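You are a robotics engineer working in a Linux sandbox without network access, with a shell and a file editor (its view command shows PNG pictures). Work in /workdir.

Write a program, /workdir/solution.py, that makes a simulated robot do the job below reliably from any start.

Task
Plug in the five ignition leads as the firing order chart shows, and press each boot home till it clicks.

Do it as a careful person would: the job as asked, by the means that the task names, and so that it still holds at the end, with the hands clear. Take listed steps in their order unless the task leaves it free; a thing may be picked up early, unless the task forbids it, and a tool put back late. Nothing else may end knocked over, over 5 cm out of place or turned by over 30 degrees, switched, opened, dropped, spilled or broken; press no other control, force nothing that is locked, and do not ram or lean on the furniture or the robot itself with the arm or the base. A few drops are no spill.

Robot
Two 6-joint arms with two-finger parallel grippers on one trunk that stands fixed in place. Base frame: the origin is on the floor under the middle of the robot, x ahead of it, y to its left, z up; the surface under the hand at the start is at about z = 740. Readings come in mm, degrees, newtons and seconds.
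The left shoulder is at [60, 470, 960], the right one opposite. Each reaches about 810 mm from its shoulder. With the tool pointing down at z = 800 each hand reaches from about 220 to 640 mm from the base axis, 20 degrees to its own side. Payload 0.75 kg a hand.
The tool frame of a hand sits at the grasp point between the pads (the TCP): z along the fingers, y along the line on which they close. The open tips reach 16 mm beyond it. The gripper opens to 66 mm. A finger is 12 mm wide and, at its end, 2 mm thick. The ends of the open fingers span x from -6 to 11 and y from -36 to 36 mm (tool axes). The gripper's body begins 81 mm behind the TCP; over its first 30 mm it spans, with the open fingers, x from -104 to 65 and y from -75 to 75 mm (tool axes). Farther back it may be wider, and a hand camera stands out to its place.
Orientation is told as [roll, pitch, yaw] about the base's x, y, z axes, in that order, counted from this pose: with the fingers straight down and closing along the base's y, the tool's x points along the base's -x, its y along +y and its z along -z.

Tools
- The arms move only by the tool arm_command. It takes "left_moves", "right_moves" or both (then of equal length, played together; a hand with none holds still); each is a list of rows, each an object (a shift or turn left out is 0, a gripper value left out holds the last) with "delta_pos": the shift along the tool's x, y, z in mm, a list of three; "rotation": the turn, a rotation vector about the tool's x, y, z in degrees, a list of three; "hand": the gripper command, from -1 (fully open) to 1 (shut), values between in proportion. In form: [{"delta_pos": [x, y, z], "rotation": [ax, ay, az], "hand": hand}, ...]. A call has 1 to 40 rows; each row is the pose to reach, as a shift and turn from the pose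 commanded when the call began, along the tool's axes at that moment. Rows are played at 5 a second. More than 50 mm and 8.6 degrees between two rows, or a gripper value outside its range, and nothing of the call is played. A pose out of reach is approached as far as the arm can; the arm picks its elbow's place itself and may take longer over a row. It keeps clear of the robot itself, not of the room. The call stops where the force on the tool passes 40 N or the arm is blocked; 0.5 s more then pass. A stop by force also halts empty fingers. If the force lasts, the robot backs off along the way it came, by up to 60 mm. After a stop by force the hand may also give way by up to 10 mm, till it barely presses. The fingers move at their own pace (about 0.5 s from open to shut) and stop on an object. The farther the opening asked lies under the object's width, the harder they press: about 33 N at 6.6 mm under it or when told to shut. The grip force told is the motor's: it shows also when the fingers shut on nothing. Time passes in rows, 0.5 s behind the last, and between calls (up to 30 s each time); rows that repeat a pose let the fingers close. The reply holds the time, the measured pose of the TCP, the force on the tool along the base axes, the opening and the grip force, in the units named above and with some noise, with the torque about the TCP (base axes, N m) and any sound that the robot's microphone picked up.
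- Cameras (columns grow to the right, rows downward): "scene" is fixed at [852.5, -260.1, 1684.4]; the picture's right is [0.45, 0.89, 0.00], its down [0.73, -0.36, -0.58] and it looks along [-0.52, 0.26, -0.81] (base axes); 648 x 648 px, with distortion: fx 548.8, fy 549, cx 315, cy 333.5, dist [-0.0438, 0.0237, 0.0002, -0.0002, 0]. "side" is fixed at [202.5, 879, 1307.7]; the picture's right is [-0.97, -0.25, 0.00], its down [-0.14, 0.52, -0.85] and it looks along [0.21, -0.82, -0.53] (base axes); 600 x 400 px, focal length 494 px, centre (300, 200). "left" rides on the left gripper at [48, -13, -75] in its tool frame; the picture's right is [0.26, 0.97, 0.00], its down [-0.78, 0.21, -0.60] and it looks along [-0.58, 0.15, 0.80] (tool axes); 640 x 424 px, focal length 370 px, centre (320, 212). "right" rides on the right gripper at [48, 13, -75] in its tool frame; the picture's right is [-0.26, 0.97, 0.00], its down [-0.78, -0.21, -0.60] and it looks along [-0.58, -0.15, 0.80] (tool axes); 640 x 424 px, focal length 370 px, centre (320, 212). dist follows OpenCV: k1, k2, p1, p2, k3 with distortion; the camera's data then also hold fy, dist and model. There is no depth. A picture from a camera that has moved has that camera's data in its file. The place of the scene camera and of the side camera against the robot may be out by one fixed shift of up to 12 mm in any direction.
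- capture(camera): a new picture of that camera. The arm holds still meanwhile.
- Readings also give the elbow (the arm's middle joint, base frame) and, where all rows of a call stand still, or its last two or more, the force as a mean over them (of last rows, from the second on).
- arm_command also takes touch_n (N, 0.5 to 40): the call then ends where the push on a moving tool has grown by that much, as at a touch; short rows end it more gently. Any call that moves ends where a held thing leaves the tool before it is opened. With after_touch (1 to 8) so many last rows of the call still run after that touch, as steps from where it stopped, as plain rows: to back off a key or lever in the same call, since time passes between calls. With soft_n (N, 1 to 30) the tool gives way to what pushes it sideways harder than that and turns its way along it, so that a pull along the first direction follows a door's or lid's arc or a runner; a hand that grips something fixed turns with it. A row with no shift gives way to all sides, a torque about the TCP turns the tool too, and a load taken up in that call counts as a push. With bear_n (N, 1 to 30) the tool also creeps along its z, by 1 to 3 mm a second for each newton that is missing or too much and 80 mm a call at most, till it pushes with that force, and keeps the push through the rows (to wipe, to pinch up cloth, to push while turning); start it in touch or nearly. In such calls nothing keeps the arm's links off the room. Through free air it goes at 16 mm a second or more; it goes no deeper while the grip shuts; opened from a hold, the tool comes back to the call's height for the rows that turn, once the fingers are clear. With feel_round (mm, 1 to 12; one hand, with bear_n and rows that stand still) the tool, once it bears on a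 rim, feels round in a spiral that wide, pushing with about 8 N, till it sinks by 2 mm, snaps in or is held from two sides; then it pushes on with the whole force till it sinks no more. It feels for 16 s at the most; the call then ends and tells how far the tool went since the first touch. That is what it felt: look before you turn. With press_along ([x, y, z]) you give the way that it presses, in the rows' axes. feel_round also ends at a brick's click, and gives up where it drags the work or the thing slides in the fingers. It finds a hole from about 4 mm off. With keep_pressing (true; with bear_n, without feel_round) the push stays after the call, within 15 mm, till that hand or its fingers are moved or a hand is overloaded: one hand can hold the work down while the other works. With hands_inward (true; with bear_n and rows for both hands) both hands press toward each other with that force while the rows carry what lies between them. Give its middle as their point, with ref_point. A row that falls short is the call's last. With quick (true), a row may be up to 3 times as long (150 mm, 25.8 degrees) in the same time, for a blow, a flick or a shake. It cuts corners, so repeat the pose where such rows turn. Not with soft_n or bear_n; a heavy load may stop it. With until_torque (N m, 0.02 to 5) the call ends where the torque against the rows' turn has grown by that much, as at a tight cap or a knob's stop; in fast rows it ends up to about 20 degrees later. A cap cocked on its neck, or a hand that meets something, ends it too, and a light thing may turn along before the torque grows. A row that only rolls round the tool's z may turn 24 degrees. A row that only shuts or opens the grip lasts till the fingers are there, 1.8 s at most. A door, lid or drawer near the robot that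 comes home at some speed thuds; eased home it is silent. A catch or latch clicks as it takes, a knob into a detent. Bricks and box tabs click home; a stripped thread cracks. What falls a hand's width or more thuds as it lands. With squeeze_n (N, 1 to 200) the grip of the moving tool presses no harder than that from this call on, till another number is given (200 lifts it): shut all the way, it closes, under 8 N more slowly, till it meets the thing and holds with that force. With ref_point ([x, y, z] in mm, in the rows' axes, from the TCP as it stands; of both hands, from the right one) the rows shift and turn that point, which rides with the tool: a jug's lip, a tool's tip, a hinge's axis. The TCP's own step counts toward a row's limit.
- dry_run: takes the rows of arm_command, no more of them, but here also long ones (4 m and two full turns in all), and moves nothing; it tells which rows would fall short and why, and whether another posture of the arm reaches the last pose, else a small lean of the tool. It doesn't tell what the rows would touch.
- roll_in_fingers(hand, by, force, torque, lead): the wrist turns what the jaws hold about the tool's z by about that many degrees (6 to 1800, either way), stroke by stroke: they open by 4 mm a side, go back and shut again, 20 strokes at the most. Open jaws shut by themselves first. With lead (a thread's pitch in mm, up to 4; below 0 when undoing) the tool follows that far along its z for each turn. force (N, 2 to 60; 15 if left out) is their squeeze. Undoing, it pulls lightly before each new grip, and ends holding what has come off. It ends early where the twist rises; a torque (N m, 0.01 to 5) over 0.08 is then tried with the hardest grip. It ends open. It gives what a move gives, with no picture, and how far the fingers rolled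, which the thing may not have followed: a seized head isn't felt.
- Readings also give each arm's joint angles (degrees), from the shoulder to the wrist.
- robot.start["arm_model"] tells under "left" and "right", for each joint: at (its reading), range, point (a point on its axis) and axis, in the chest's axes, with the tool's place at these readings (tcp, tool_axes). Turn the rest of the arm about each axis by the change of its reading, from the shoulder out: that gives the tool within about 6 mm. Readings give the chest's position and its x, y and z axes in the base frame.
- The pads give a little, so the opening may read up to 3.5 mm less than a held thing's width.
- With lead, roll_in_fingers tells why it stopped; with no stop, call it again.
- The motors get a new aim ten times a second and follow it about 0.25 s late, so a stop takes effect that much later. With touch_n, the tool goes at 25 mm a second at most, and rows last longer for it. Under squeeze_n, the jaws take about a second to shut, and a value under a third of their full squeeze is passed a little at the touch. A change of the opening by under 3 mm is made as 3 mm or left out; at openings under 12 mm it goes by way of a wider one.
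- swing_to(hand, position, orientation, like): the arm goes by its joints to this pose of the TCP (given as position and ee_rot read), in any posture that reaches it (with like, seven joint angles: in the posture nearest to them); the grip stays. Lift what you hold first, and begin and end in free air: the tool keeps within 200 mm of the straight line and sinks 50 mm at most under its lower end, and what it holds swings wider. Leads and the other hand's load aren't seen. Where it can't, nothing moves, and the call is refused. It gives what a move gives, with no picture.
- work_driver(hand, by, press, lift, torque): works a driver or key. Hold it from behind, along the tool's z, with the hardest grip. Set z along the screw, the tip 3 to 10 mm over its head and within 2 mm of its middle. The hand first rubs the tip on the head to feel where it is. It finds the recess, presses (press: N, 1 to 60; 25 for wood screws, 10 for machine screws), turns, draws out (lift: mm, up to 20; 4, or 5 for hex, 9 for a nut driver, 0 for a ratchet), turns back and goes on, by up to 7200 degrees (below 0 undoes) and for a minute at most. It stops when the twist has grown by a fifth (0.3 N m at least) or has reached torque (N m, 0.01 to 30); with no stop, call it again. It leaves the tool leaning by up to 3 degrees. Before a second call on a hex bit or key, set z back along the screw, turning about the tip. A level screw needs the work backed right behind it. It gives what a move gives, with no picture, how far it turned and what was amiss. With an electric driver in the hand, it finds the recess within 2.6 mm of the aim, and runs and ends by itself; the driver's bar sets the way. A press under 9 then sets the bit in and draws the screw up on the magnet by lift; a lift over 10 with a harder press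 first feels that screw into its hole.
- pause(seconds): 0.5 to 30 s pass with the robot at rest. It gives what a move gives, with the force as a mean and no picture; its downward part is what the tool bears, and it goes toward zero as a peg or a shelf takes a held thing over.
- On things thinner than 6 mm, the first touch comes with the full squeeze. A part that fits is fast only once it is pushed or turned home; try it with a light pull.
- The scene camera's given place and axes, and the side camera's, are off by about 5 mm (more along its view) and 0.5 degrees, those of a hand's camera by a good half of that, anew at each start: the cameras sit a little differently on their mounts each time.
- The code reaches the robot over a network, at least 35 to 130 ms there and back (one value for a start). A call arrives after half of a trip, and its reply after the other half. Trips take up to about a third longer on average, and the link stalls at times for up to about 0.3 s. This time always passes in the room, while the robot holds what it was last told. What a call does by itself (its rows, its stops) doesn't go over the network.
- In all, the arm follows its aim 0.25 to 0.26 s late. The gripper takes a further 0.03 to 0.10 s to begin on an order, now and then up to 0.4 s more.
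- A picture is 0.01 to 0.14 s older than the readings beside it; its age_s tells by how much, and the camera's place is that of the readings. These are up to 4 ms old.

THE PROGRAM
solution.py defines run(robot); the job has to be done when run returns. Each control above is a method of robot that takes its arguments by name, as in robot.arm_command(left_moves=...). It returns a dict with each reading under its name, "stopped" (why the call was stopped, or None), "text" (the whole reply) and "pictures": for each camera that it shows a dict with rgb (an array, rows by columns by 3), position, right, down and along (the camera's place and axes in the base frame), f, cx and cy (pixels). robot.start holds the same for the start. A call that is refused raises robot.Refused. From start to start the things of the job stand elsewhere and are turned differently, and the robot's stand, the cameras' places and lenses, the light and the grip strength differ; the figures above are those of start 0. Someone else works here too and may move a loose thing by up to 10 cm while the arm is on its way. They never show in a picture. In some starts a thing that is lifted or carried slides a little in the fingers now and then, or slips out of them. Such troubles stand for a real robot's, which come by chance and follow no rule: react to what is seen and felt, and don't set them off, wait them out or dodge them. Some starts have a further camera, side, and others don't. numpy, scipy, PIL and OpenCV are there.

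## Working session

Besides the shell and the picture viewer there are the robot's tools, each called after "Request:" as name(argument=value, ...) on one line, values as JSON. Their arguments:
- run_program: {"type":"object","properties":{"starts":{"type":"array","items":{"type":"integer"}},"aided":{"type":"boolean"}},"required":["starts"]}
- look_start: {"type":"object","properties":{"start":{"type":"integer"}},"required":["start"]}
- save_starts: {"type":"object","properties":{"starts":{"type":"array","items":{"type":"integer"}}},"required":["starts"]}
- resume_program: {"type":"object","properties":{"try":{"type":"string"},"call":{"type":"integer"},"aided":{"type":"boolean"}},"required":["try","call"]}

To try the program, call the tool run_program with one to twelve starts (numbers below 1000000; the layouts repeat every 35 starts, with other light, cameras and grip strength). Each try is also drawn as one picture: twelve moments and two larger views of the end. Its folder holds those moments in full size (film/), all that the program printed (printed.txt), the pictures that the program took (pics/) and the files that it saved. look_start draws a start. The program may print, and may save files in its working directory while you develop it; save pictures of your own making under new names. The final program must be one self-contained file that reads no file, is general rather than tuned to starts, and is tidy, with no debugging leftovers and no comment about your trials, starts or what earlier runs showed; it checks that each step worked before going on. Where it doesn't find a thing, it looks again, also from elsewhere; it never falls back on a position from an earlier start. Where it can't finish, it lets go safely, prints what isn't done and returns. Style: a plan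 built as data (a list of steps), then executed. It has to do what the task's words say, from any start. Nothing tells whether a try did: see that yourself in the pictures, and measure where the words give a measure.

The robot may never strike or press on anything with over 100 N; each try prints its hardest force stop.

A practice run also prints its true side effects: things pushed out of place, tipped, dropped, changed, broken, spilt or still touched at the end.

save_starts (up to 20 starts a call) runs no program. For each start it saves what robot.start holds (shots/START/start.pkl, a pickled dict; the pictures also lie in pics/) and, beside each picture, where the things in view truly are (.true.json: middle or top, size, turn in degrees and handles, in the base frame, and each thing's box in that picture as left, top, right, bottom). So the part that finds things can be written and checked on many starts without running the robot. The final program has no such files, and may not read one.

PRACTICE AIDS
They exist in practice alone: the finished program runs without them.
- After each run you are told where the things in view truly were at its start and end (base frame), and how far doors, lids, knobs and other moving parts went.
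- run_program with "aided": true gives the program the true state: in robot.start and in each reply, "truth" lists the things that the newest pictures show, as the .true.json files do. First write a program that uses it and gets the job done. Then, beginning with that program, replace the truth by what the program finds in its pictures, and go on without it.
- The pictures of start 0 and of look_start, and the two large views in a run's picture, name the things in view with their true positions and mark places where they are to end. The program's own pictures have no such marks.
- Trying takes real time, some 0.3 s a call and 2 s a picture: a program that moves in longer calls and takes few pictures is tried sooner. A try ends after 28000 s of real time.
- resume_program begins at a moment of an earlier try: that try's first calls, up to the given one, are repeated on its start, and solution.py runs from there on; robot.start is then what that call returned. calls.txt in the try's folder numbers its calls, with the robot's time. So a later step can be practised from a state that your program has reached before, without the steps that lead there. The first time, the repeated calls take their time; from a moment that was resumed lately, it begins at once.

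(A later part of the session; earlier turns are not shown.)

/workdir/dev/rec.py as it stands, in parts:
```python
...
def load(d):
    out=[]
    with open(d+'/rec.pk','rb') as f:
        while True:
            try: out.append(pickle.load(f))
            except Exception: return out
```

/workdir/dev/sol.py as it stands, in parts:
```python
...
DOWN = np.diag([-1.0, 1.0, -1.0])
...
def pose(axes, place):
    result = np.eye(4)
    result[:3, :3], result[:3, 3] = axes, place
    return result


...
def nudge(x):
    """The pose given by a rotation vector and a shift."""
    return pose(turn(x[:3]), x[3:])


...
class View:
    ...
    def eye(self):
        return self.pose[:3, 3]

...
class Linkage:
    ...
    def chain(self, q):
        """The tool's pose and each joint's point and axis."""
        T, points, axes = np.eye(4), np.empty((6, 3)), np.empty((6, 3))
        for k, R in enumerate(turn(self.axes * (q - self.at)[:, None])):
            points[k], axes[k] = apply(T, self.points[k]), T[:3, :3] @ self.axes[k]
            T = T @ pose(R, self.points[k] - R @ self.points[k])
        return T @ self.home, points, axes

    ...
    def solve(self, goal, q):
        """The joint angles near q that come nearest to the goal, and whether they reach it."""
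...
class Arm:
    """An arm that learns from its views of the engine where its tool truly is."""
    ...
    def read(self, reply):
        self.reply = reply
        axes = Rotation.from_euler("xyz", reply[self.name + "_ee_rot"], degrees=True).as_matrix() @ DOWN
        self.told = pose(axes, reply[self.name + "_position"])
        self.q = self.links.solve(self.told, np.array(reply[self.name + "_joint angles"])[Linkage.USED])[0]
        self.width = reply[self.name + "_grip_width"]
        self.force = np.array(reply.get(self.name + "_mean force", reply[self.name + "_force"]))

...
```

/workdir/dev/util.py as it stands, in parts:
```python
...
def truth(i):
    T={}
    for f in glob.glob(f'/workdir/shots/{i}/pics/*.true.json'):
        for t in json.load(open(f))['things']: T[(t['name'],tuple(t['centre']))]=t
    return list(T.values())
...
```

```bash
cd /workdir; cat src/d_arm.py src/e_setup.py; cat dev/build.sh dev/rec.py dev/util.py; cat solution.py
```

```text
# ---------------------------------------------------------------------- arms

OPEN = 66.0
# One finger as seen in the tool's frame, with its pad at y = 0.
FINGER = np.array([(-6, 0, 16), (7, 0, 16), (7, 3, 16), (-6, 3, 16),
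                   (-22, 0, -55), (29, 0, -45), (29, 17, -50), (-22, 17, -55)], float)


def fingers(width):
    return [(FINGER + Y * width / 2) * [1, side, 1] for side in (1, -1)]


class Linkage:
    """An arm's six joints, as the robot describes them."""

    USED = [0, 1, 3, 4, 5, 6]

    def __init__(self, model, chest):
        self.at, self.range = np.array(model["at"])[self.USED], np.array(model["range"])[self.USED]
        self.points = apply(chest, np.array(model["point"])[self.USED])
        self.axes = unit(np.array(model["axis"])[self.USED]) @ chest[:3, :3].T
        self.home = chest @ pose(squared_up(np.array(model["tool_axes"]).T), model["tcp"])

    def chain(self, q):
        """The tool's pose and each joint's point and axis."""
        T, points, axes = np.eye(4), np.empty((6, 3)), np.empty((6, 3))
        for k, R in enumerate(turn(self.axes * (q - self.at)[:, None])):
            points[k], axes[k] = apply(T, self.points[k]), T[:3, :3] @ self.axes[k]
            T = T @ pose(R, self.points[k] - R @ self.points[k])
        return T @ self.home, points, axes

    def tool(self, q):
        return self.chain(q)[0]

    def solve(self, goal, q):
        """The joint angles near q that come nearest to the goal, and whether they reach it."""
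        for _ in range(30):
            T, points, axes = self.chain(q)
            miss = np.r_[3 * turn_of(goal[:3, :3] @ T[:3, :3].T), goal[:3, 3] - T[:3, 3]]
            if np.abs(miss).max() < 0.02:
                return q, True
            J = np.vstack([3 * axes.T, np.radians(np.cross(axes, T[:3, 3] - points).T)])
            step = np.linalg.solve(J.T @ J + 0.003 * np.eye(6), J.T @ miss)
            q = q + step / max(1, np.abs(step).max() / 15)
        return q, False

    def room(self, q):
        """Degrees to the nearest joint limit."""
        return min((q - self.range[:, 0]).min(), (self.range[:, 1] - q).min())


class Arm:
    """An arm that learns from its views of the engine where its tool truly is."""

    # How far off the joint readings, the camera's mount and the base may be.
    DOUBT = np.array([1.5, 0.6, 0.8, 3, 2, 3] + [0.25] * 3 + [3] * 3 + [0.15, 0.15, 0.5] + [12] * 3)

    def __init__(self, robot, name, base):
        start = robot.start
        self.robot, self.name, self.side, self.base = robot, name, 1 if name == "left" else -1, base
        self.links = Linkage(start["arm_model"][name], pose(np.array(start["chest axes"]).T, start["chest position"]))
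        self.errors, self.sightings = np.zeros(18), []
        self.opening = OPEN
        self.read(start)
        self.command = self.told
        self.mount = inverse(self.told) @ given_pose(start["pictures"][name])

    # What the readings tell

    def read(self, reply):
        self.reply = reply
        axes = Rotation.from_euler("xyz", reply[self.name + "_ee_rot"], degrees=True).as_matrix() @ DOWN
        self.told = pose(axes, reply[self.name + "_position"])
        self.q = self.links.solve(self.told, np.array(reply[self.name + "_joint angles"])[Linkage.USED])[0]
        self.width = reply[self.name + "_grip_width"]
        self.force = np.array(reply.get(self.name + "_mean force", reply[self.name + "_force"]))

    def true_tool(self, q, errors=None):
        errors = self.errors if errors is None else errors
        return nudge(errors[12:]) @ self.base @ self.links.tool(q + errors[:6])

    def true_mount(self, errors=None):
        return self.mount @ nudge((self.errors if errors is None else errors)[6:12])

    @property
    def tool(self):
        return self.true_tool(self.q)

    def joints_for(self, goal, q=None):
        """The joint readings at which the tool truly is at the goal, and whether it gets there."""
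        goal = inverse(nudge(self.errors[12:]) @ self.base) @ goal
        q, reached = self.links.solve(goal, (self.q if q is None else q) + self.errors[:6])
        return q - self.errors[:6], reached

    def trace(self, goals, start=None, q=None, wrist=8):
        """The joint angles after a move through the goals, or None if the arm cannot follow it."""
        now = self.tool if start is None else start
        for goal in goals:
            for T in between(now, goal, 60, 12):
                q, reached = self.joints_for(T, q)
                if not reached or self.links.room(q) < 3 or q[4] < wrist:
                    return None
            now = goal
        return q

    # Looking

    def measure_mount(self):
        """Note where the camera is said to sit on the tool; the arm must be at rest."""
        self.mount = inverse(self.told) @ given_pose(self.robot.capture(camera=self.name)["pictures"][self.name])

    def look(self):
        picture = self.robot.capture(camera=self.name)["pictures"][self.name]
        self.q = self.links.solve(given_pose(picture) @ inverse(self.mount), self.q)[0]
        view = View(picture, self.tool @ self.true_mount())
        for finger in fingers(self.width):
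            view.cover(apply(self.tool, finger), 5 if len(self.sightings) > 3 else 14)
        return view

    def learn(self, fit):
        """Refine the arm's errors by one more sighting of the engine."""
        spread = np.linalg.inv(fit.information / 4 + 1e-4 * np.eye(6)) + np.diag([0.04] * 3 + [0.2] * 3) ** 2
        self.sightings.append((self.q, fit.pose, np.linalg.cholesky(np.linalg.inv(spread)).T))

        def misses(errors):
            mount = self.true_mount(errors)
            return np.concatenate([weight @ gap(camera, self.true_tool(q, errors) @ mount)
                                   for q, camera, weight in self.sightings])

        for _ in range(3):
            miss, J = slopes(misses, self.errors)
            weight = np.repeat(1 / (1 + (miss.reshape(-1, 6) ** 2).sum(1) / 40), 6)
            self.errors = self.errors - np.linalg.solve(J.T @ (weight[:, None] * J) + np.diag(self.DOUBT ** -2),
                                                        J.T @ (weight * miss) + self.errors / self.DOUBT ** 2)

    def aimed(self, axes, target, distance, pixel_rise=14):
        """The tool pose with these axes whose camera sees the target clear of the fingers."""
        mount = self.true_mount()
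        way = axes @ mount[:3, :3] @ turn(X * pixel_rise) @ Z
        return pose(axes, np.asarray(target) - way * distance - axes @ mount[:3, 3])

    # Moving

    def play(self, commands, **options):
        """Play poses given in the robot's own terms. True if all of them were played."""
        for first in range(0, len(commands), 40):
            batch = commands[first:first + 40]
            rows = [{"rotation": step[:3].tolist(), "delta_pos": step[3:].tolist(), "hand": 1 - 2 * self.opening / OPEN}
                    for step in (gap(self.command, T) for T in batch)]
            self.read(self.robot.arm_command(**{self.name + "_moves": rows}, **options))
            if self.reply["stopped"] or any("out of reach" in key for key in self.reply):
                self.command = self.told
                return False
            self.command = batch[-1]
        return True

    def move(self, *goals, step=35.0, **options):
        """Move the tool along straight lines through the goals."""
        commands, now, q = [], self.tool, self.q
        for goal in goals:
            for T in between(now, goal):
                q = self.joints_for(T, q)[0]
            commands += between(commands[-1] if commands else self.command, self.links.tool(q), step)
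            now = goal
        return self.play(commands, **options)

    def swing(self, goal, q=None):
        """Go by the joints; afterwards the commanded pose is known exactly."""
        q = self.joints_for(goal, q)[0]
        T = self.links.tool(q)
        angles = Rotation.from_matrix(T[:3, :3] @ DOWN).as_euler("xyz", degrees=True)
        self.read(self.robot.swing_to(hand=self.name, position=T[:3, 3].tolist(), orientation=angles.tolist(),
                                      like=np.insert(q, 2, 0).tolist()))
        self.command = T

    def grip(self, opening, **options):
        self.opening = opening
        self.play([self.command] * 3, **options)

    def rest(self, seconds=0.5):
        self.read(self.robot.pause(seconds=seconds))


# ------------------------------------------------------- getting one's bearings

# heading (toward the arm's own side), lean, camera distance
BEARING_VIEWS = ((-45, 5, 290), (-100, 5, 250), (-90, 40, 260), (-45, 30, 215), (5, 45, 235), (25, 5, 230),
                 (-30, -25, 220))


def park(arm):
    return arm.move(shifted(arm.tool, Z * max(0, 230 - arm.tool[2, 3])), parking_pose(arm))


def parking_pose(arm):
    return pose(DOWN, apply(arm.base, arm.links.points[1]) + [270, -40 * arm.side, 70])


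def find_engine(robot, pictures):
    """The base frame's pose in the engine's frame, from the fixed cameras."""
    for name in ("scene", "side"):
        if name in pictures:
            place, fit = seek_engine_on_table(pictures[name])
            if fit.share > 0.3 and fit.count > 150:
                yaw = heading_of(place[:3, 0])
                return inverse(pose(turn(Z * yaw), [*place[:2, 3], TABLE_Z]))
    return None


def calibrate(arm):
    """Look at the engine from several sides to learn the arm's errors."""
    target = np.array([30, 10 if arm.side > 0 else -95, 70])
    for heading, lean, distance in BEARING_VIEWS:
        goals = (arm.aimed(leaning(arm.side * heading, lean + more), target, distance) for more in range(0, 45, 5))
        goal = next((T for T in goals if T[2, 3] > 150 and arm.trace([T], wrist=-90) is not None), None)
        if goal is None:
            continue
        arm.move(goal)
        arm.rest()
        if not arm.sightings:
            arm.measure_mount()
        view = arm.look()
        fit = fit_engine(view, view.pose, (6, 4, 3, 2)) if len(arm.sightings) > 3 else seek_engine_from_hand(view)
        print(arm.name, heading, lean, gap(view.pose, fit.pose), round(fit.count), round(fit.share, 2))
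        if fit.share > 0.33 and fit.count > 70:
            arm.learn(fit)
    print(arm.errors)
    if len(arm.sightings) < 4:
        raise Trouble(f"the {arm.name} hand's camera does not find the engine")


cd /workdir; cat src/*.py > dev/sol.py
"""Development wrapper: records replies, logs to a file, saves and restores state for resumed tries."""
import pickle, os, sys, time, numpy as np
np.set_printoptions(suppress=True,linewidth=220,precision=2)
class Rec:
    def __init__(s,robot):
        s._r=robot; s.start=robot.start; s.Refused=robot.Refused; s.n=0; s.f=open('rec.pk','wb'); s.last=robot.start; s.truth=robot.start.get('truth')
        pickle.dump(('start',{},robot.start),s.f)
    def __getattr__(s,name):
        def call(**kw):
            s.n+=1
            r=getattr(s._r,name)(**kw); pickle.dump((name,kw,r),s.f); s.f.flush(); s.last=r
            if r.get('truth') is not None: s.truth=r['truth']
            ex={k:v for k,v in r.items() if not k.startswith(('left_','right_','left joints','right joints','chest','text','pictures','time','truth','taken')) and v}
            if ex: print(f'  [{s.n} {name}]',ex)
            return r
        return call
def tolog(): sys.stdout=open('log.txt','w',buffering=1)
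def load(d):
    out=[]
    with open(d+'/rec.pk','rb') as f:
        while True:
            try: out.append(pickle.load(f))
            except Exception: return out
import pickle, json, glob, numpy as np, cv2
def start(i): return pickle.load(open(f'/workdir/shots/{i}/start.pkl','rb'))
def truth(i):
    T={}
    for f in glob.glob(f'/workdir/shots/{i}/pics/*.true.json'):
        for t in json.load(open(f))['things']: T[(t['name'],tuple(t['centre']))]=t
    return list(T.values())
def proj(p,P):
    P=np.atleast_2d(P)-np.array(p['position'])
    z=P@np.array(p['along']); x=P@np.array(p['right'])/z; y=P@np.array(p['down'])/z
    if 'dist' in p:
        k1,k2,p1,p2,k3=p['dist']; r=x*x+y*y; g=1+k1*r+k2*r*r+k3*r**3
        x,y=x*g+2*p1*x*y+p2*(r+2*x*x), y*g+p1*(r+2*y*y)+2*p2*x*y
    return np.c_[p['f']*x+p['cx'],p.get('fy',p['f'])*y+p['cy']]
def ortho(p,z,x0=150,x1=700,y0=-300,y1=300,s=1.0):
    xs=np.arange(x1,x0,-s); ys=np.arange(y1,y0,-s)
    X,Y=np.meshgrid(xs,ys,indexing='ij')
    uv=proj(p,np.c_[X.ravel(),Y.ravel(),np.full(X.size,z)]).astype(np.float32).reshape(*X.shape,2)
    return cv2.remap(p['rgb'],uv[...,0],uv[...,1],cv2.INTER_CUBIC)
def sheet(ims,n,name):
    h=max(i.shape[0] for i in ims); w=max(i.shape[1] for i in ims)
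    ims=[cv2.copyMakeBorder(i,0,h-i.shape[0],0,w-i.shape[1],cv2.BORDER_CONSTANT) for i in ims]
    while len(ims)%n: ims.append(np.zeros_like(ims[0]))
    cv2.imwrite('/workdir/v/'+name+'.png',np.vstack([np.hstack(ims[k:k+n]) for k in range(0,len(ims),n)])[...,::-1])
import sys; sys.path.insert(0,'/workdir/dev')
from sol import *
import rec,pickle
def run(robot):
    rec.tolog(); robot=rec.Rec(robot)
    base=find_engine(robot,robot.start['pictures']); print(base[:3,3])
    arms=[Arm(robot,h,base) for h in('left','right')]
    for a in arms[::-1]: a.swing(parking_pose(a))
    for a in arms[::-1]:
        calibrate(a); park(a)
    print('CALL',robot.n)
    pickle.dump([dict(a.__dict__,robot=None) for a in arms],open('state.pk','wb'))
    for a,hd,s in((arms[0],-15,'centre tower'),(arms[1],80,'well 3')):
        G=pose(leaning(hd,48),SOCKETS[s]+80*Z); a.move(shifted(G,40*Z),G)
        def show(tag,G):
            qc=a.links.solve(a.command,a.q)[0]
            print(f'{tag:8s} miss',(a.tool[:3,3]-G[:3,3]).round(1),'q',a.q,'lag',qc-a.q,'F',a.force)
        show('in',G)
        for d in [-Z]*6+[Z]*6+[X]*4+[-X]*4+[Y]*4+[-Y]*4:
            G=shifted(G,3*d); a.move(G); show(str(d.astype(int)),G)
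        a.rest(2); show('rest',G)
        for rep in range(4):
            G=shifted(G,np.random.uniform(-5,5,3))
            q=a.joints_for(G)[0]; amp=np.array([.5,1,1,.5,.5,.8])
            a.play([a.links.tool(q+amp*k) for k in(1,1,-.8,-.8,.6,.6,-.4,-.4,.2,.2,0)]); show('dither',G)
        park(a)
```

View /workdir/start0/pics/000_scene.png

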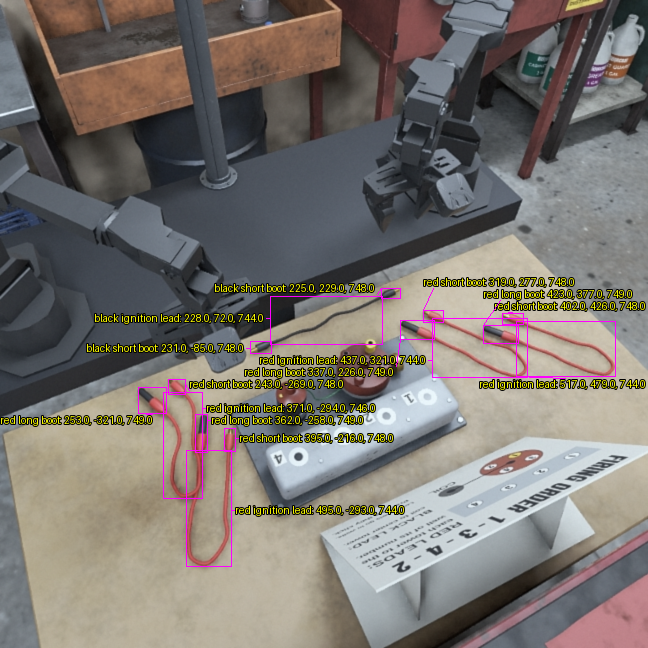

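```bash
cd /workdir; ls start0/pics runs/006_start0 runs/006_start0/pics | head -60; python3 -c "
import sys; sys.path.insert(0,'dev')
from util import *
for t in truth(0): print(t)
"; cat runs/006_start0/log.txt | head -100
```

```text
runs/006_start0:
calls.txt
film
film.png
log.txt
pics
printed.txt
rec.pk
solution.py
state.pk

runs/006_start0/pics:
000_left.json
000_left.png
000_right.json
000_right.png
000_scene.json
000_scene.png
000_side.json
000_side.png
006_right.json
006_right.png
007_right.json
007_right.png
011_right.json
011_right.png
014_right.json
014_right.png
018_right.json
018_right.png
022_right.json
022_right.png
025_right.json
025_right.png
030_left.json
030_left.png
031_left.json
031_left.png
035_left.json
035_left.png
038_left.json
038_left.png
042_left.json
042_left.png
046_left.json
046_left.png
049_left.json
049_left.png

start0/pics:
000_left.json
000_left.png
000_right.json
000_right.png
000_scene.json
000_scene.png
000_side.json
000_side.png
{'name': 'red ignition lead', 'centre': [517.0, 479.0, 744.0], 'corners': [[581.0, 541.0, 743.0], [418.0, 438.0, 748.0], [451.0, 398.0, 749.0], [597.0, 510.0, 743.0]], 'top_z': 749.0, 'box': [501, 189, 517, 294]}
{'name': 'red short boot', 'centre': [402.0, 426.0, 748.0], 'size': [17.0, 17.0, 44.0], 'yaw': 126.0, 'tilt': 90, 'foot_top_z': [737.0, 759.0], 'box': [504, 156, 521, 190]}
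{'name': 'red long boot', 'centre': [423.0, 377.0, 749.0], 'size': [19.0, 19.0, 72.0], 'yaw': 126.0, 'tilt': 90, 'foot_top_z': [736.0, 761.0], 'box': [458, 149, 478, 193]}
{'name': 'red ignition lead', 'centre': [437.0, 321.0, 744.0], 'corners': [[506.0, 378.0, 743.0], [336.0, 287.0, 748.0], [365.0, 245.0, 749.0], [519.0, 346.0, 743.0]], 'top_z': 749.0, 'box': [384, 87, 446, 233]}
{'name': 'red short boot', 'centre': [319.0, 277.0, 748.0], 'size': [17.0, 17.0, 44.0], 'yaw': 122.0, 'tilt': 90, 'foot_top_z': [737.0, 759.0], 'box': [424, 42, 443, 88]}
{'name': 'red long boot', 'centre': [337.0, 226.0, 749.0], 'size': [19.0, 19.0, 72.0], 'yaw': 122.0, 'tilt': 90, 'foot_top_z': [736.0, 761.0], 'box': [369, 28, 394, 103]}
{'name': 'red ignition lead', 'centre': [495.0, -293.0, 744.0], 'corners': [[413.0, -224.0, 748.0], [392.0, -272.0, 748.0], [560.0, -349.0, 743.0], [580.0, -321.0, 743.0]], 'top_z': 748.0}
{'name': 'red short boot', 'centre': [395.0, -216.0, 748.0], 'size': [17.0, 17.0, 44.0], 'yaw': 65.0, 'tilt': 90, 'foot_top_z': [737.0, 759.0]}
{'name': 'red long boot', 'centre': [362.0, -258.0, 749.0], 'size': [19.0, 19.0, 72.0], 'yaw': 65.0, 'tilt': 90, 'foot_top_z': [736.0, 761.0]}
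{'name': 'red ignition lead', 'centre': [371.0, -294.0, 746.0], 'corners': [[261.0, -261.0, 748.0], [284.0, -308.0, 749.0], [456.0, -329.0, 746.0], [458.0, -300.0, 750.0]], 'top_z': 752.0}
{'name': 'red short boot', 'centre': [243.0, -269.0, 748.0], 'size': [17.0, 17.0, 44.0], 'yaw': 113.0, 'tilt': 90, 'foot_top_z': [737.0, 759.0]}
{'name': 'red long boot', 'centre': [253.0, -321.0, 749.0], 'size': [19.0, 19.0, 72.0], 'yaw': 113.0, 'tilt': 90, 'foot_top_z': [736.0, 761.0]}
{'name': 'black ignition lead', 'centre': [228.0, 72.0, 744.0], 'corners': [[225.0, 209.0, 748.0], [225.0, 209.0, 748.0], [230.0, -65.0, 748.0], [230.0, -65.0, 748.0]], 'top_z': 748.0}
{'name': 'black short boot', 'centre': [225.0, 229.0, 748.0], 'size': [17.0, 17.0, 44.0], 'yaw': 1.0, 'tilt': 90, 'foot_top_z': [737.0, 759.0]}
{'name': 'black short boot', 'centre': [231.0, -85.0, 748.0], 'size': [17.0, 17.0, 44.0], 'yaw': -179.0, 'tilt': 90, 'foot_top_z': [737.0, 759.0]}
[-406.46  -67.89 -740.  ]
right -45 5 [ 0.68  4.55  2.34 -4.77  8.19 -1.83] 324 0.5
right -100 5 [-0.13 -0.03 -0.05 -2.88 -1.05  0.53] 262 0.43
right -90 40 [-0.23 -0.42 -0.76  3.34 -1.05  0.85] 264 0.41
right -45 30 [ 0.15  0.17  0.16 -1.23  1.07  0.14] 218 0.44
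right 25 5 [ 0.35 -0.29  0.03  0.1   1.15  0.25] 206 0.52
right -30 -25 [ 0.29 -0.14  0.34  0.62 -0.01 -0.16] 257 0.49
[-1.65 -0.09 -0.29  4.83 -1.02 -3.16  0.28  0.05  0.03 -3.39 -1.22 -0.42  0.15  0.19 -0.2   0.75  2.73  3.98]
left -45 5 [ 0.01  0.18 -3.92  8.39  4.97 -5.09] 345 0.57
left -100 5 [ 0.33  0.43  0.19  2.35 -0.91 -0.93] 370 0.52
left -90 40 [ 0.37 -0.02 -0.43  0.07 -0.43 -0.77] 339 0.51
left -45 30 [ 0.07 -0.08 -0.03  0.48 -0.13  0.07] 238 0.48
left 25 5 [ 0.22  0.13 -0.09 -0.39  0.63 -0.43] 251 0.55
left -30 -25 [ 0.15  0.07 -0.02 -0.35  0.42  0.12] 228 0.49
[-0.51 -0.24  0.42  1.76 -1.25  2.57  0.37 -0.03 -0.04  0.11 -2.1  -4.1  -0.06  0.07 -0.11  7.62  7.38  5.38]
CALL 42
in       miss [ 1.   2.4 -3.9] q [ 62.64  23.38 100.18 -64.01  39.45  89.5 ] lag [ 0.18 -0.41  0.12 -0.59 -0.37  0.64] F [ 0.4 -1.7  3.9]
[ 0  0 -1] miss [ 0.1  1.4 -4.3] q [ 62.69  23.69 100.37 -64.38  38.97  90.09] lag [ 0.13 -0.41  0.1  -0.75 -0.12  0.73] F [ 0.1 -1.8  4.6]
[ 0  0 -1] miss [ 0.2  1.1 -4.1] q [ 62.66  23.99 100.49 -64.87  38.67  90.7 ] lag [ 0.16 -0.39  0.13 -0.82 -0.03  0.83] F [ 1.1 -1.3  3.8]
[ 0  0 -1] miss [ 0.2  1.4 -3.9] q [ 62.68  24.3  100.61 -65.35  38.6   91.33] lag [ 0.14 -0.38  0.16 -0.9  -0.16  0.89] F [ 0.4 -1.4  3.1]
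[ 0  0 -1] miss [ 0.2  1.2 -3.9] q [ 62.67  24.62 100.76 -65.9   38.33  91.96] lag [ 0.15 -0.38  0.16 -0.9  -0.09  0.97] F [ 0.6 -1.7  3.3]
[ 0  0 -1] miss [ 0.6  1.6 -4.5] q [ 62.65  25.06 100.84 -66.48  38.25  92.82] lag [ 0.17 -0.49  0.22 -0.9  -0.2   0.81] F [ 1.  -1.9  2.8]
[ 0  0 -1] miss [ 0.6  1.1 -4.3] q [ 62.66  25.41 100.9  -66.96  38.02  93.37] lag [ 0.16 -0.51  0.3  -0.98 -0.17  0.97] F [ 0.3 -2.1  3.5]
[0 0 1]  miss [ 0.2  1.3 -7.8] q [ 62.68  25.44 100.9  -66.81  38.06  93.4 ] lag [ 0.14 -0.86  0.16 -0.56 -0.02  0.23] F [ 0.2 -0.6  1.2]
[0 0 1]  miss [ -0.4   2.4 -11.6] q [ 62.67  25.39 101.01 -66.41  38.17  92.95] lag [ 0.15 -1.15 -0.09 -0.4   0.07 -0.02] F [ 3.5 -1.9 -0.3]
[0 0 1]  miss [ -1.1   3.2 -15.2] q [ 62.68  25.35 101.02 -65.78  38.3   92.06] lag [ 0.15 -1.43 -0.24 -0.47  0.14  0.17] F [ 2.  -3.2 -4.4]
[0 0 1]  miss [ -1.5   4.2 -19. ] q [ 62.66  25.37 100.98 -65.14  38.54  91.35] lag [ 0.16 -1.77 -0.35 -0.55  0.11  0.17] F [ 1.6 -3.6 -5.7]
[0 0 1]  miss [ -1.6   4.3 -19.1] q [ 62.69  25.03 100.95 -64.87  38.72  90.96] lag [ 0.14 -1.74 -0.48 -0.27  0.14 -0.13] F [ 3.  -4.5 -4.8]
[0 0 1]  miss [ -1.9   5.  -20.8] q [ 62.64  24.79 100.9  -64.12  38.89  89.95] lag [ 0.18 -1.82 -0.6  -0.47  0.18  0.19] F [ 1.2 -0.9 -6.8]
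[1 0 0]  miss [ -5.    4.8 -20.6] q [ 62.67  24.78 100.88 -64.14  38.9   89.76] lag [-0.2  -1.59 -0.95 -0.3  -0.02 -0.06] F [-1.9  1.2 -5.7]
[1 0 0]  miss [ -5.9   4.7 -19.5] q [ 62.43  24.81 100.63 -64.06  38.8   89.49] lag [-0.33 -1.39 -1.07 -0.22 -0.12 -0.24] F [-2.5  2.4 -4.9]
[1 0 0]  miss [ -5.8   3.9 -17. ] q [ 62.08  24.76 100.22 -63.87  38.48  89.01] lag [-0.32 -1.11 -1.05 -0.24  0.01 -0.22] F [-2.9  4.9 -2.5]
[1 0 0]  miss [ -6.    3.7 -15.3] q [ 61.77  24.81  99.82 -63.65  38.38  88.51] lag [-0.37 -0.93 -1.04 -0.28 -0.08 -0.18] F [-2.7  4.5 -1.9]
[-1  0  0] miss [ -2.9   3.7 -15.1] q [ 61.78  24.82  99.75 -63.57  38.49  88.49] lag [-0.03 -1.18 -0.57 -0.53  0.    0.3 ] F [ 0.   0.6 -1.6]
[-1  0  0] miss [ -0.    3.9 -15.1] q [ 61.81  24.79  99.82 -63.76  38.53  88.83] lag [ 0.3  -1.38 -0.27 -0.52  0.14  0.41] F [ 2.1 -3.2 -1.1]
[-1  0  0] miss [  0.3   3.2 -15.8] q [ 62.17  24.77 100.03 -63.92  38.72  89.3 ] lag [ 0.29 -1.57 -0.1  -0.52  0.15  0.39] F [ 4.4 -8.1 -1.8]
[-1  0  0] miss [  0.5   2.4 -16.2] q [ 62.56  24.74 100.12 -63.82  39.03  89.37] lag [ 0.27 -1.77  0.18 -0.77  0.04  0.77] F [ 5.7 -8.1 -3. ]
[0 1 0]  miss [ -0.8   2.  -17. ] q [ 62.52  24.38 100.88 -64.16  38.8   89.62] lag [ 0.11 -1.82  0.11 -0.77 -0.    0.81] F [  5.1 -10.5  -2.2]
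[0 1 0]  miss [ -2.3   0.9 -17.4] q [ 62.56  24.05 101.56 -64.54  38.62  90.08] lag [-0.13 -1.9   0.13 -0.72 -0.09  0.64] F [  3.6 -10.4  -2. ]
[0 1 0]  miss [ -3.3  -0.  -16.6] q [ 62.51  23.54 102.3  -64.99  38.31  90.47] lag [-0.27 -1.8   0.07 -0.61 -0.05  0.53] F [ 3.6 -9.3 -2.8]
[0 1 0]  miss [ -3.5   0.5 -16.3] q [ 62.3   23.03 103.1  -65.36  38.03  90.79] lag [-0.26 -1.69 -0.06 -0.58 -0.03  0.5 ] F [ 4.  -9.7 -2.1]
[ 0 -1  0] miss [ -3.5   3.8 -16.3] q [ 62.31  23.   103.12 -65.34  38.11  90.83] lag [-0.07 -1.26 -0.75 -0.27  0.15  0.17] F [-0.7  1.  -2.5]
[ 0 -1  0] miss [ -2.6   6.1 -14.8] q [ 62.31  23.06 102.71 -65.02  38.43  90.74] lag [ 0.13 -0.92 -1.02 -0.25  0.1  -0.02] F [-2.   5.4 -1.3]
[ 0 -1  0] miss [ -0.7   6.4 -10.7] q [ 62.28  23.07 101.88 -64.48  38.68  90.34] lag [ 0.35 -0.51 -0.89 -0.45  0.12  0.09] F [-3.   8.5  0. ]
[ 0 -1  0] miss [-1.   6.5 -9.7] q [ 62.49  23.3  101.32 -64.25  38.87  90.12] lag [ 0.33 -0.33 -1.02 -0.34  0.2   0.01] F [-4.2  8.7  1.2]
rest     miss [-0.9  6.  -9.4] q [ 62.51  23.35 101.18 -64.14  38.93  89.99] lag [ 0.32 -0.37 -0.88 -0.46  0.14  0.15] F [-3.65  8.47  0.56]
dither   miss [ -2.7   4.2 -13.9] q [ 62.84  24.74  99.86 -64.    39.3   89.46] lag [-0.04 -1.02 -0.72 -0.12 -0.06  0.06] F [-0.5  1.8 -0.4]
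dither   miss [ -3.4   4.5 -15.2] q [ 62.66  24.   101.09 -64.23  38.93  89.83] lag [-0.06 -1.06 -0.84 -0.27  0.01  0.03] F [ 0.7 -0.8 -0.4]
dither   miss [ -2.2   6.1 -15.5] q [ 63.19  23.77 100.47 -63.38  40.07  89.13] lag [ 0.04 -1.08 -0.93 -0.01 -0.21 -0.24] F [-1.5  4.8 -1.9]
dither   miss [ -2.1   2.2 -12.9] q [ 63.15  24.65  98.33 -62.35  40.14  87.55] lag [-0.07 -1.12 -0.36 -0.24 -0.04  0.21] F [ 1.6 -2.1  0.1]
in       miss [ 0.1 -2.9 -7.5] q [ 35.17  40.96  73.47  46.72  43.42 -75.31] lag [ 0.11 -0.5  -0.1   0.86 -0.01 -0.56] F [2.  1.2 2.4]
[ 0  0 -1] miss [ 0.4 -2.1 -7. ] q [ 35.2   41.27  73.51  47.25  43.08 -75.92] lag [ 0.08 -0.55  0.    0.68  0.09 -0.43] F [2.6 1.8 3.2]
[ 0  0 -1] miss [-0.4 -1.7 -6.7] q [ 35.17  41.58  73.56  47.81  43.2  -76.6 ] lag [ 0.11 -0.59  0.09  0.48 -0.27 -0.23] F [2.7 1.  3.4]
[ 0  0 -1] miss [-0.7 -1.9 -6.4] q [ 35.19  41.72  73.83  48.12  42.87 -77.1 ] lag [ 0.08 -0.48 -0.04  0.52 -0.18 -0.21] F [2.8 1.9 2.5]
[ 0  0 -1] miss [-0.2 -1.8 -6.3] q [ 35.16  42.05  73.87  48.58  42.66 -77.58] lag [ 0.12 -0.54  0.04  0.41 -0.2  -0.2 ] F [2.  1.7 3.1]
[ 0  0 -1] miss [-0.3 -1.9 -6.2] q [ 35.17  42.28  74.03  48.9   42.4  -78.  ] lag [ 0.11 -0.49  0.    0.46 -0.17 -0.26] F [2.7 2.1 3.7]
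[ 0  0 -1] miss [-0.3 -1.9 -6.4] q [ 35.16  42.64  73.97  49.03  42.32 -78.26] lag [ 0.11 -0.58  0.17  0.68 -0.31 -0.48] F [2.3 2.2 3.7]
[0 0 1]  miss [-0.6 -2.  -9.7] q [ 35.19  42.58  74.16  49.11  42.16 -78.28] lag [ 0.08 -0.79 -0.13  0.24  0.08  0.02] F [2.4 1.5 1.6]
[0 0 1]  miss [ -1.5  -2.2 -13.4] q [ 35.21  42.59  74.18  48.91  42.36 -78.14] lag [ 0.07 -1.07 -0.27  0.09  0.11  0.35] F [ 4.7  2.2 -0.2]
[0 0 1]  miss [ -2.5  -2.9 -17. ] q [ 35.19  42.58  74.18  48.55  42.7  -77.74] lag [ 0.09 -1.33 -0.39  0.08 -0.01  0.43] F [ 1.1  0.7 -1.1]
[0 0 1]  miss [ -3.   -3.4 -20.6] q [ 35.16  42.59  74.18  48.34  42.91 -77.45] lag [ 0.12 -1.61 -0.53 -0.06  0.02  0.63] F [ 3.   2.1 -2.5]
[0 0 1]  miss [ -4.3  -4.  -24.5] q [ 35.17  42.6   74.17  47.87  43.28 -76.87] lag [ 0.11 -1.88 -0.66  0.06 -0.12  0.52] F [ 0.7 -0.5 -3.3]
[0 0 1]  miss [ -5.4  -4.2 -27.7] q [ 35.18  42.6   74.07  47.49  43.7  -76.3 ] lag [ 0.1  -2.14 -0.7   0.09 -0.29  0.42] F [-2.4 -2.4 -4.8]
[1 0 0]  miss [ -6.4  -2.4 -23.2] q [ 35.19  42.62  73.24  47.22  44.05 -75.99] lag [-0.09 -1.67 -0.78  0.03 -0.24  0.46] F [-5.7 -3.4 -3.2]
[1 0 0]  miss [ -7.   -1.2 -18.9] q [ 35.21  42.57  72.49  46.61  44.2  -75.28] lag [-0.3  -1.12 -0.97  0.31  0.01  0.1 ] F [-7.3 -5.7  0.3]
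[1 0 0]  miss [ -6.1  -1.1 -13.9] q [ 34.97  42.63  71.53  46.46  44.66 -75.2 ] lag [-0.23 -0.68 -0.96  0.13 -0.04  0.38] F [-11.4  -7.9   1.3]
[1 0 0]  miss [ -6.3  -1.  -14.3] q [ 34.77  43.23  70.44  46.05  45.25 -74.81] lag [-0.22 -0.76 -0.84  0.21 -0.21  0.35] F [-11.2  -7.4   1.3]
[-1  0  0] miss [ -2.1  -1.1 -14.1] q [ 34.74  43.28  70.37  46.1   45.08 -74.85] lag [-0.   -1.32  0.21  0.49 -0.46  0.03] F [5.  3.4 0. ]
[-1  0  0] miss [ -1.4  -3.1 -19.6] q [ 34.79  43.18  71.47  46.29  44.44 -74.79] lag [ 0.13 -1.73  0.05  0.63 -0.23 -0.39] F [11.   6.3 -2.4]
[-1  0  0] miss [ -0.1  -4.4 -23.4] q [ 34.78  43.16  72.19  46.6   44.13 -75.07] lag [ 0.32 -2.21  0.26  0.65 -0.33 -0.46] F [12.2  7.  -3.2]
[-1  0  0] miss [ -0.7  -4.4 -24.4] q [ 35.01  42.73  73.17  46.86  43.73 -75.36] lag [ 0.28 -2.26  0.2   0.72 -0.32 -0.51] F [11.6  7.5 -4.1]
[0 1 0]  miss [ -2.9  -5.3 -24.4] q [ 35.29  42.67  73.28  46.88  43.64 -75.34] lag [ 0.26 -1.88 -0.52  0.39 -0.26  0.03] F [ 2.2  1.1 -2.7]
[0 1 0]  miss [ -4.5  -6.4 -24.4] q [ 35.55  42.68  73.21  46.68  43.63 -74.97] lag [ 0.28 -1.56 -1.07  0.28 -0.27  0.23] F [-4.5 -4.3 -2.8]
[0 1 0]  miss [ -4.   -6.1 -20.8] q [ 35.82  42.73  72.47  46.31  43.72 -74.31] lag [ 0.28 -1.26 -0.97  0.33 -0.37  0.14] F [-6.4 -5.2 -1.8]
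[0 1 0]  miss [ -4.1  -4.5 -16.5] q [ 36.23  42.74  71.71  45.97  43.7  -73.62] lag [ 0.15 -0.93 -0.85  0.34 -0.36  0.04] F [-9.4 -8.4  0.9]
[ 0 -1  0] miss [ -4.3  -1.2 -16.3] q [ 36.28  42.7   71.73  45.93  43.65 -73.63] lag [-0.17 -1.24 -0.22  0.71 -0.3  -0.54] F [0.2 0.2 0.6]
[ 0 -1  0] miss [ -4.8   0.4 -17.9] q [ 36.15  42.68  72.12  46.3   43.65 -74.24] lag [-0.31 -1.55  0.01  0.65 -0.28 -0.5 ] F [ 7.3  6.1 -1.3]
[ 0 -1  0] miss [ -5.4   0.3 -21.7] q [ 35.9   42.67  72.81  46.69  43.57 -74.82] lag [-0.34 -1.88 -0.06  0.58 -0.19 -0.49] F [ 9.2  7.8 -2.3]
[ 0 -1  0] miss [ -4.   -0.1 -23.2] q [ 35.54  42.63  73.17  46.85  43.56 -75.28] lag [-0.26 -2.16  0.2   0.73 -0.15 -0.6 ] F [12.3  8.7 -4.2]
rest     miss [ -4.3  -0.3 -23.2] q [ 35.52  42.61  73.21  46.9   43.66 -75.35] lag [-0.24 -2.14  0.16  0.67 -0.24 -0.53] F [10.45  7.98 -2.79]
dither   miss [ -3.9  -2.5 -19.6] q [ 34.93  42.28  73.28  47.07  44.07 -75.77] lag [ 0.   -1.57 -0.28  0.48 -0.33 -0.24] F [ 0.3  1.  -1.6]
dither   miss [ -5.2  -2.8 -20.6] q [ 35.23  43.35  71.72  46.38  43.95 -75.04] lag [-0.13 -1.29 -0.91  0.41  0.2   0.13] F [-0.5 -0.8 -2.4]
dither   miss [ -4.5  -2.  -19.8] q [ 34.87  44.07  70.81  46.67  44.42 -75.04] lag [-0.08 -1.47 -0.52  0.21 -0.07 -0.14] F [ 2.5  2.  -0.7]
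dither   miss [ -4.8  -2.6 -19.8] q [ 35.05  43.78  71.54  46.83  44.06 -75.4 ] lag [-0.07 -1.39 -0.62  0.36 -0.11 -0.12] F [-5.1 -2.5 -0.7]
```

```bash
cd /workdir; cat dev/lag.py | head -30; cat > dev/comp.py <<'E'
import sys; sys.path.insert(0,'/workdir/dev')
from sol import *
import rec
def series(d):
    R=rec.load(d); st=R[0][2]
    class Rb: start=st
    out={'left':[],'right':[]}
    arms={h:Arm(Rb,h,np.eye(4)) for h in out}
    for name,kw,r in R[1:]:
        for h,a in arms.items():
            if name=='swing_to' and kw['hand']==h:
                a.command=pose(Rotation.from_euler('xyz',kw['orientation'],degrees=True).as_matrix()@DOWN,kw['position'])
            elif name=='arm_command' and h+'_moves' in kw:
                row=kw[h+'_moves'][-1]; a.command=a.command@nudge(np.r_[row['rotation'],row['delta_pos']])
            elif name=='pause' and out[h]: pass
            else: continue
            a.read(r); qc=a.links.solve(a.command,a.q)[0]
            T,P,A=a.links.chain(a.q)
            F=a.force; M=np.array(r[h+'_torque'])
            tau=np.cross(A,T[:3,3]-P)@F/1000+A@M
            out[h].append(dict(q=a.q,lag=qc-a.q,tau=tau,T=T,P=P,A=A,F=F,M=M,name=name))
    return out
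def feats(s,j):
    # gravity lever features
    P,A,T=s['P'],s['A'],s['T']
    lever=lambda p: np.cross(A[j],p-P[j])[2]/1000
    rot=lambda v: np.cross(A[j],v)[2]
    f=[lever(P[2])*(j<2), lever(P[4])*(j<3), lever(T[:3,3])*(j<5), rot(T[:3,0])*0.1]
    return f
if __name__=='__main__':
    S=series('runs/006_start0')
    for h in S:
        s=S[h]; print(h,len(s))
        for j in range(6):
            X_=np.array([[x['tau'][j]]+feats(x,j) for x in s]); y=np.array([x['lag'][j] for x in s])
            c=np.linalg.lstsq(X_,y,rcond=1e-4)[0]
            print(j,c.round(3),'res',(y-X_@c).std().round(3),'std',y.std().round(2),'tau',np.percentile(X_[:,0],[2,10,90,98]))
E
python3 dev/comp.py
```

```text
from kin1 import *
for d in sys.argv[1:]:
  for h in('left','right'):
    K,M,D=load(d,h)
    q=np.array([o['q'] for o in D]); qr=np.array([joints(o['read'],h) for o in D]); c=np.array([K.ik(o['cmd'],o['q']) for o in D]); tau=np.array([o['tau'] for o in D])
    F=np.array([np.r_[o['read'][h+'_torque'],o['read'][h+'_force']] for o in D])
    tq=[]
    for o,f in zip(D,F):
        T,P,A=K.chain(o['q']); tq.append(A@f[:3]+np.cross(A,T[:3,3]-P)@f[3:]/1000)
    tq=np.array(tq)
    lag=(c-q)[1:]; s=np.sign(np.diff(c,axis=0)); print(d[-7:],h,'q-qread',np.abs(q-qr).mean(0))
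    for j in range(6):
        m=np.abs(np.diff(c[:,j]))>3
        A=np.c_[s[m,j],np.ones(m.sum())]; x=np.linalg.lstsq(A,lag[m,j],rcond=None)[0]
        k=np.polyfit(c[:,j]-qr[:,j],tq[:,j],1)
        print('  ',j,'dead,sag',x,'rms',round(np.std(A@x-lag[m,j]),2),'| torque/deg, offs',k,'rms',round(np.std(np.polyval(k,c[:,j]-qr[:,j])-tq[:,j]),2),'range',np.percentile(lag[:,j],[0,100]))
left 56
0 [-0.05  0.    0.    0.    0.  ] res 0.218 std 0.22 tau [-1.37 -0.93  0.66  1.63]
1 [-0.25 -8.24 -2.37  7.44  8.31] res 0.354 std 0.52 tau [-1.99 -1.52  1.83  3.02]
2 [-0.24 -0.    2.03 -0.86 -3.22] res 0.215 std 0.57 tau [-2.58 -2.2   2.89  4.05]
3 [ 0.42 -0.    0.    5.94  1.23] res 0.148 std 0.38 tau [-0.51 -0.43  0.51  0.68]
4 [ 0.05 -0.    0.    1.6   0.43] res 0.168 std 0.18 tau [-1.64 -1.47  2.07  3.08]
5 [ -3.68   0.     0.     0.   -32.37] res 0.28 std 0.42 tau [-0.1  -0.06  0.09  0.11]
right 56
0 [-0.04  0.    0.    0.    0.  ] res 0.168 std 0.17 tau [-1.89 -1.08  0.58  1.41]
1 [-0.23 -6.34 -4.21  8.55  4.79] res 0.439 std 0.6 tau [-2.39 -1.79  1.73  2.49]
2 [-0.2  -0.    6.63 -3.23  4.69] res 0.25 std 0.54 tau [-2.62 -2.44  3.16  3.98]
3 [0.42 0.   0.   5.18 1.34] res 0.188 std 0.3 tau [-0.58 -0.43  0.36  0.43]
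4 [0.03 0.   0.   5.66 1.83] res 0.207 std 0.27 tau [-2.24 -1.76  2.2   3.03]
5 [ -4.32   0.     0.     0.   -27.98] res 0.251 std 0.34 tau [-0.08 -0.05  0.1   0.12]
```

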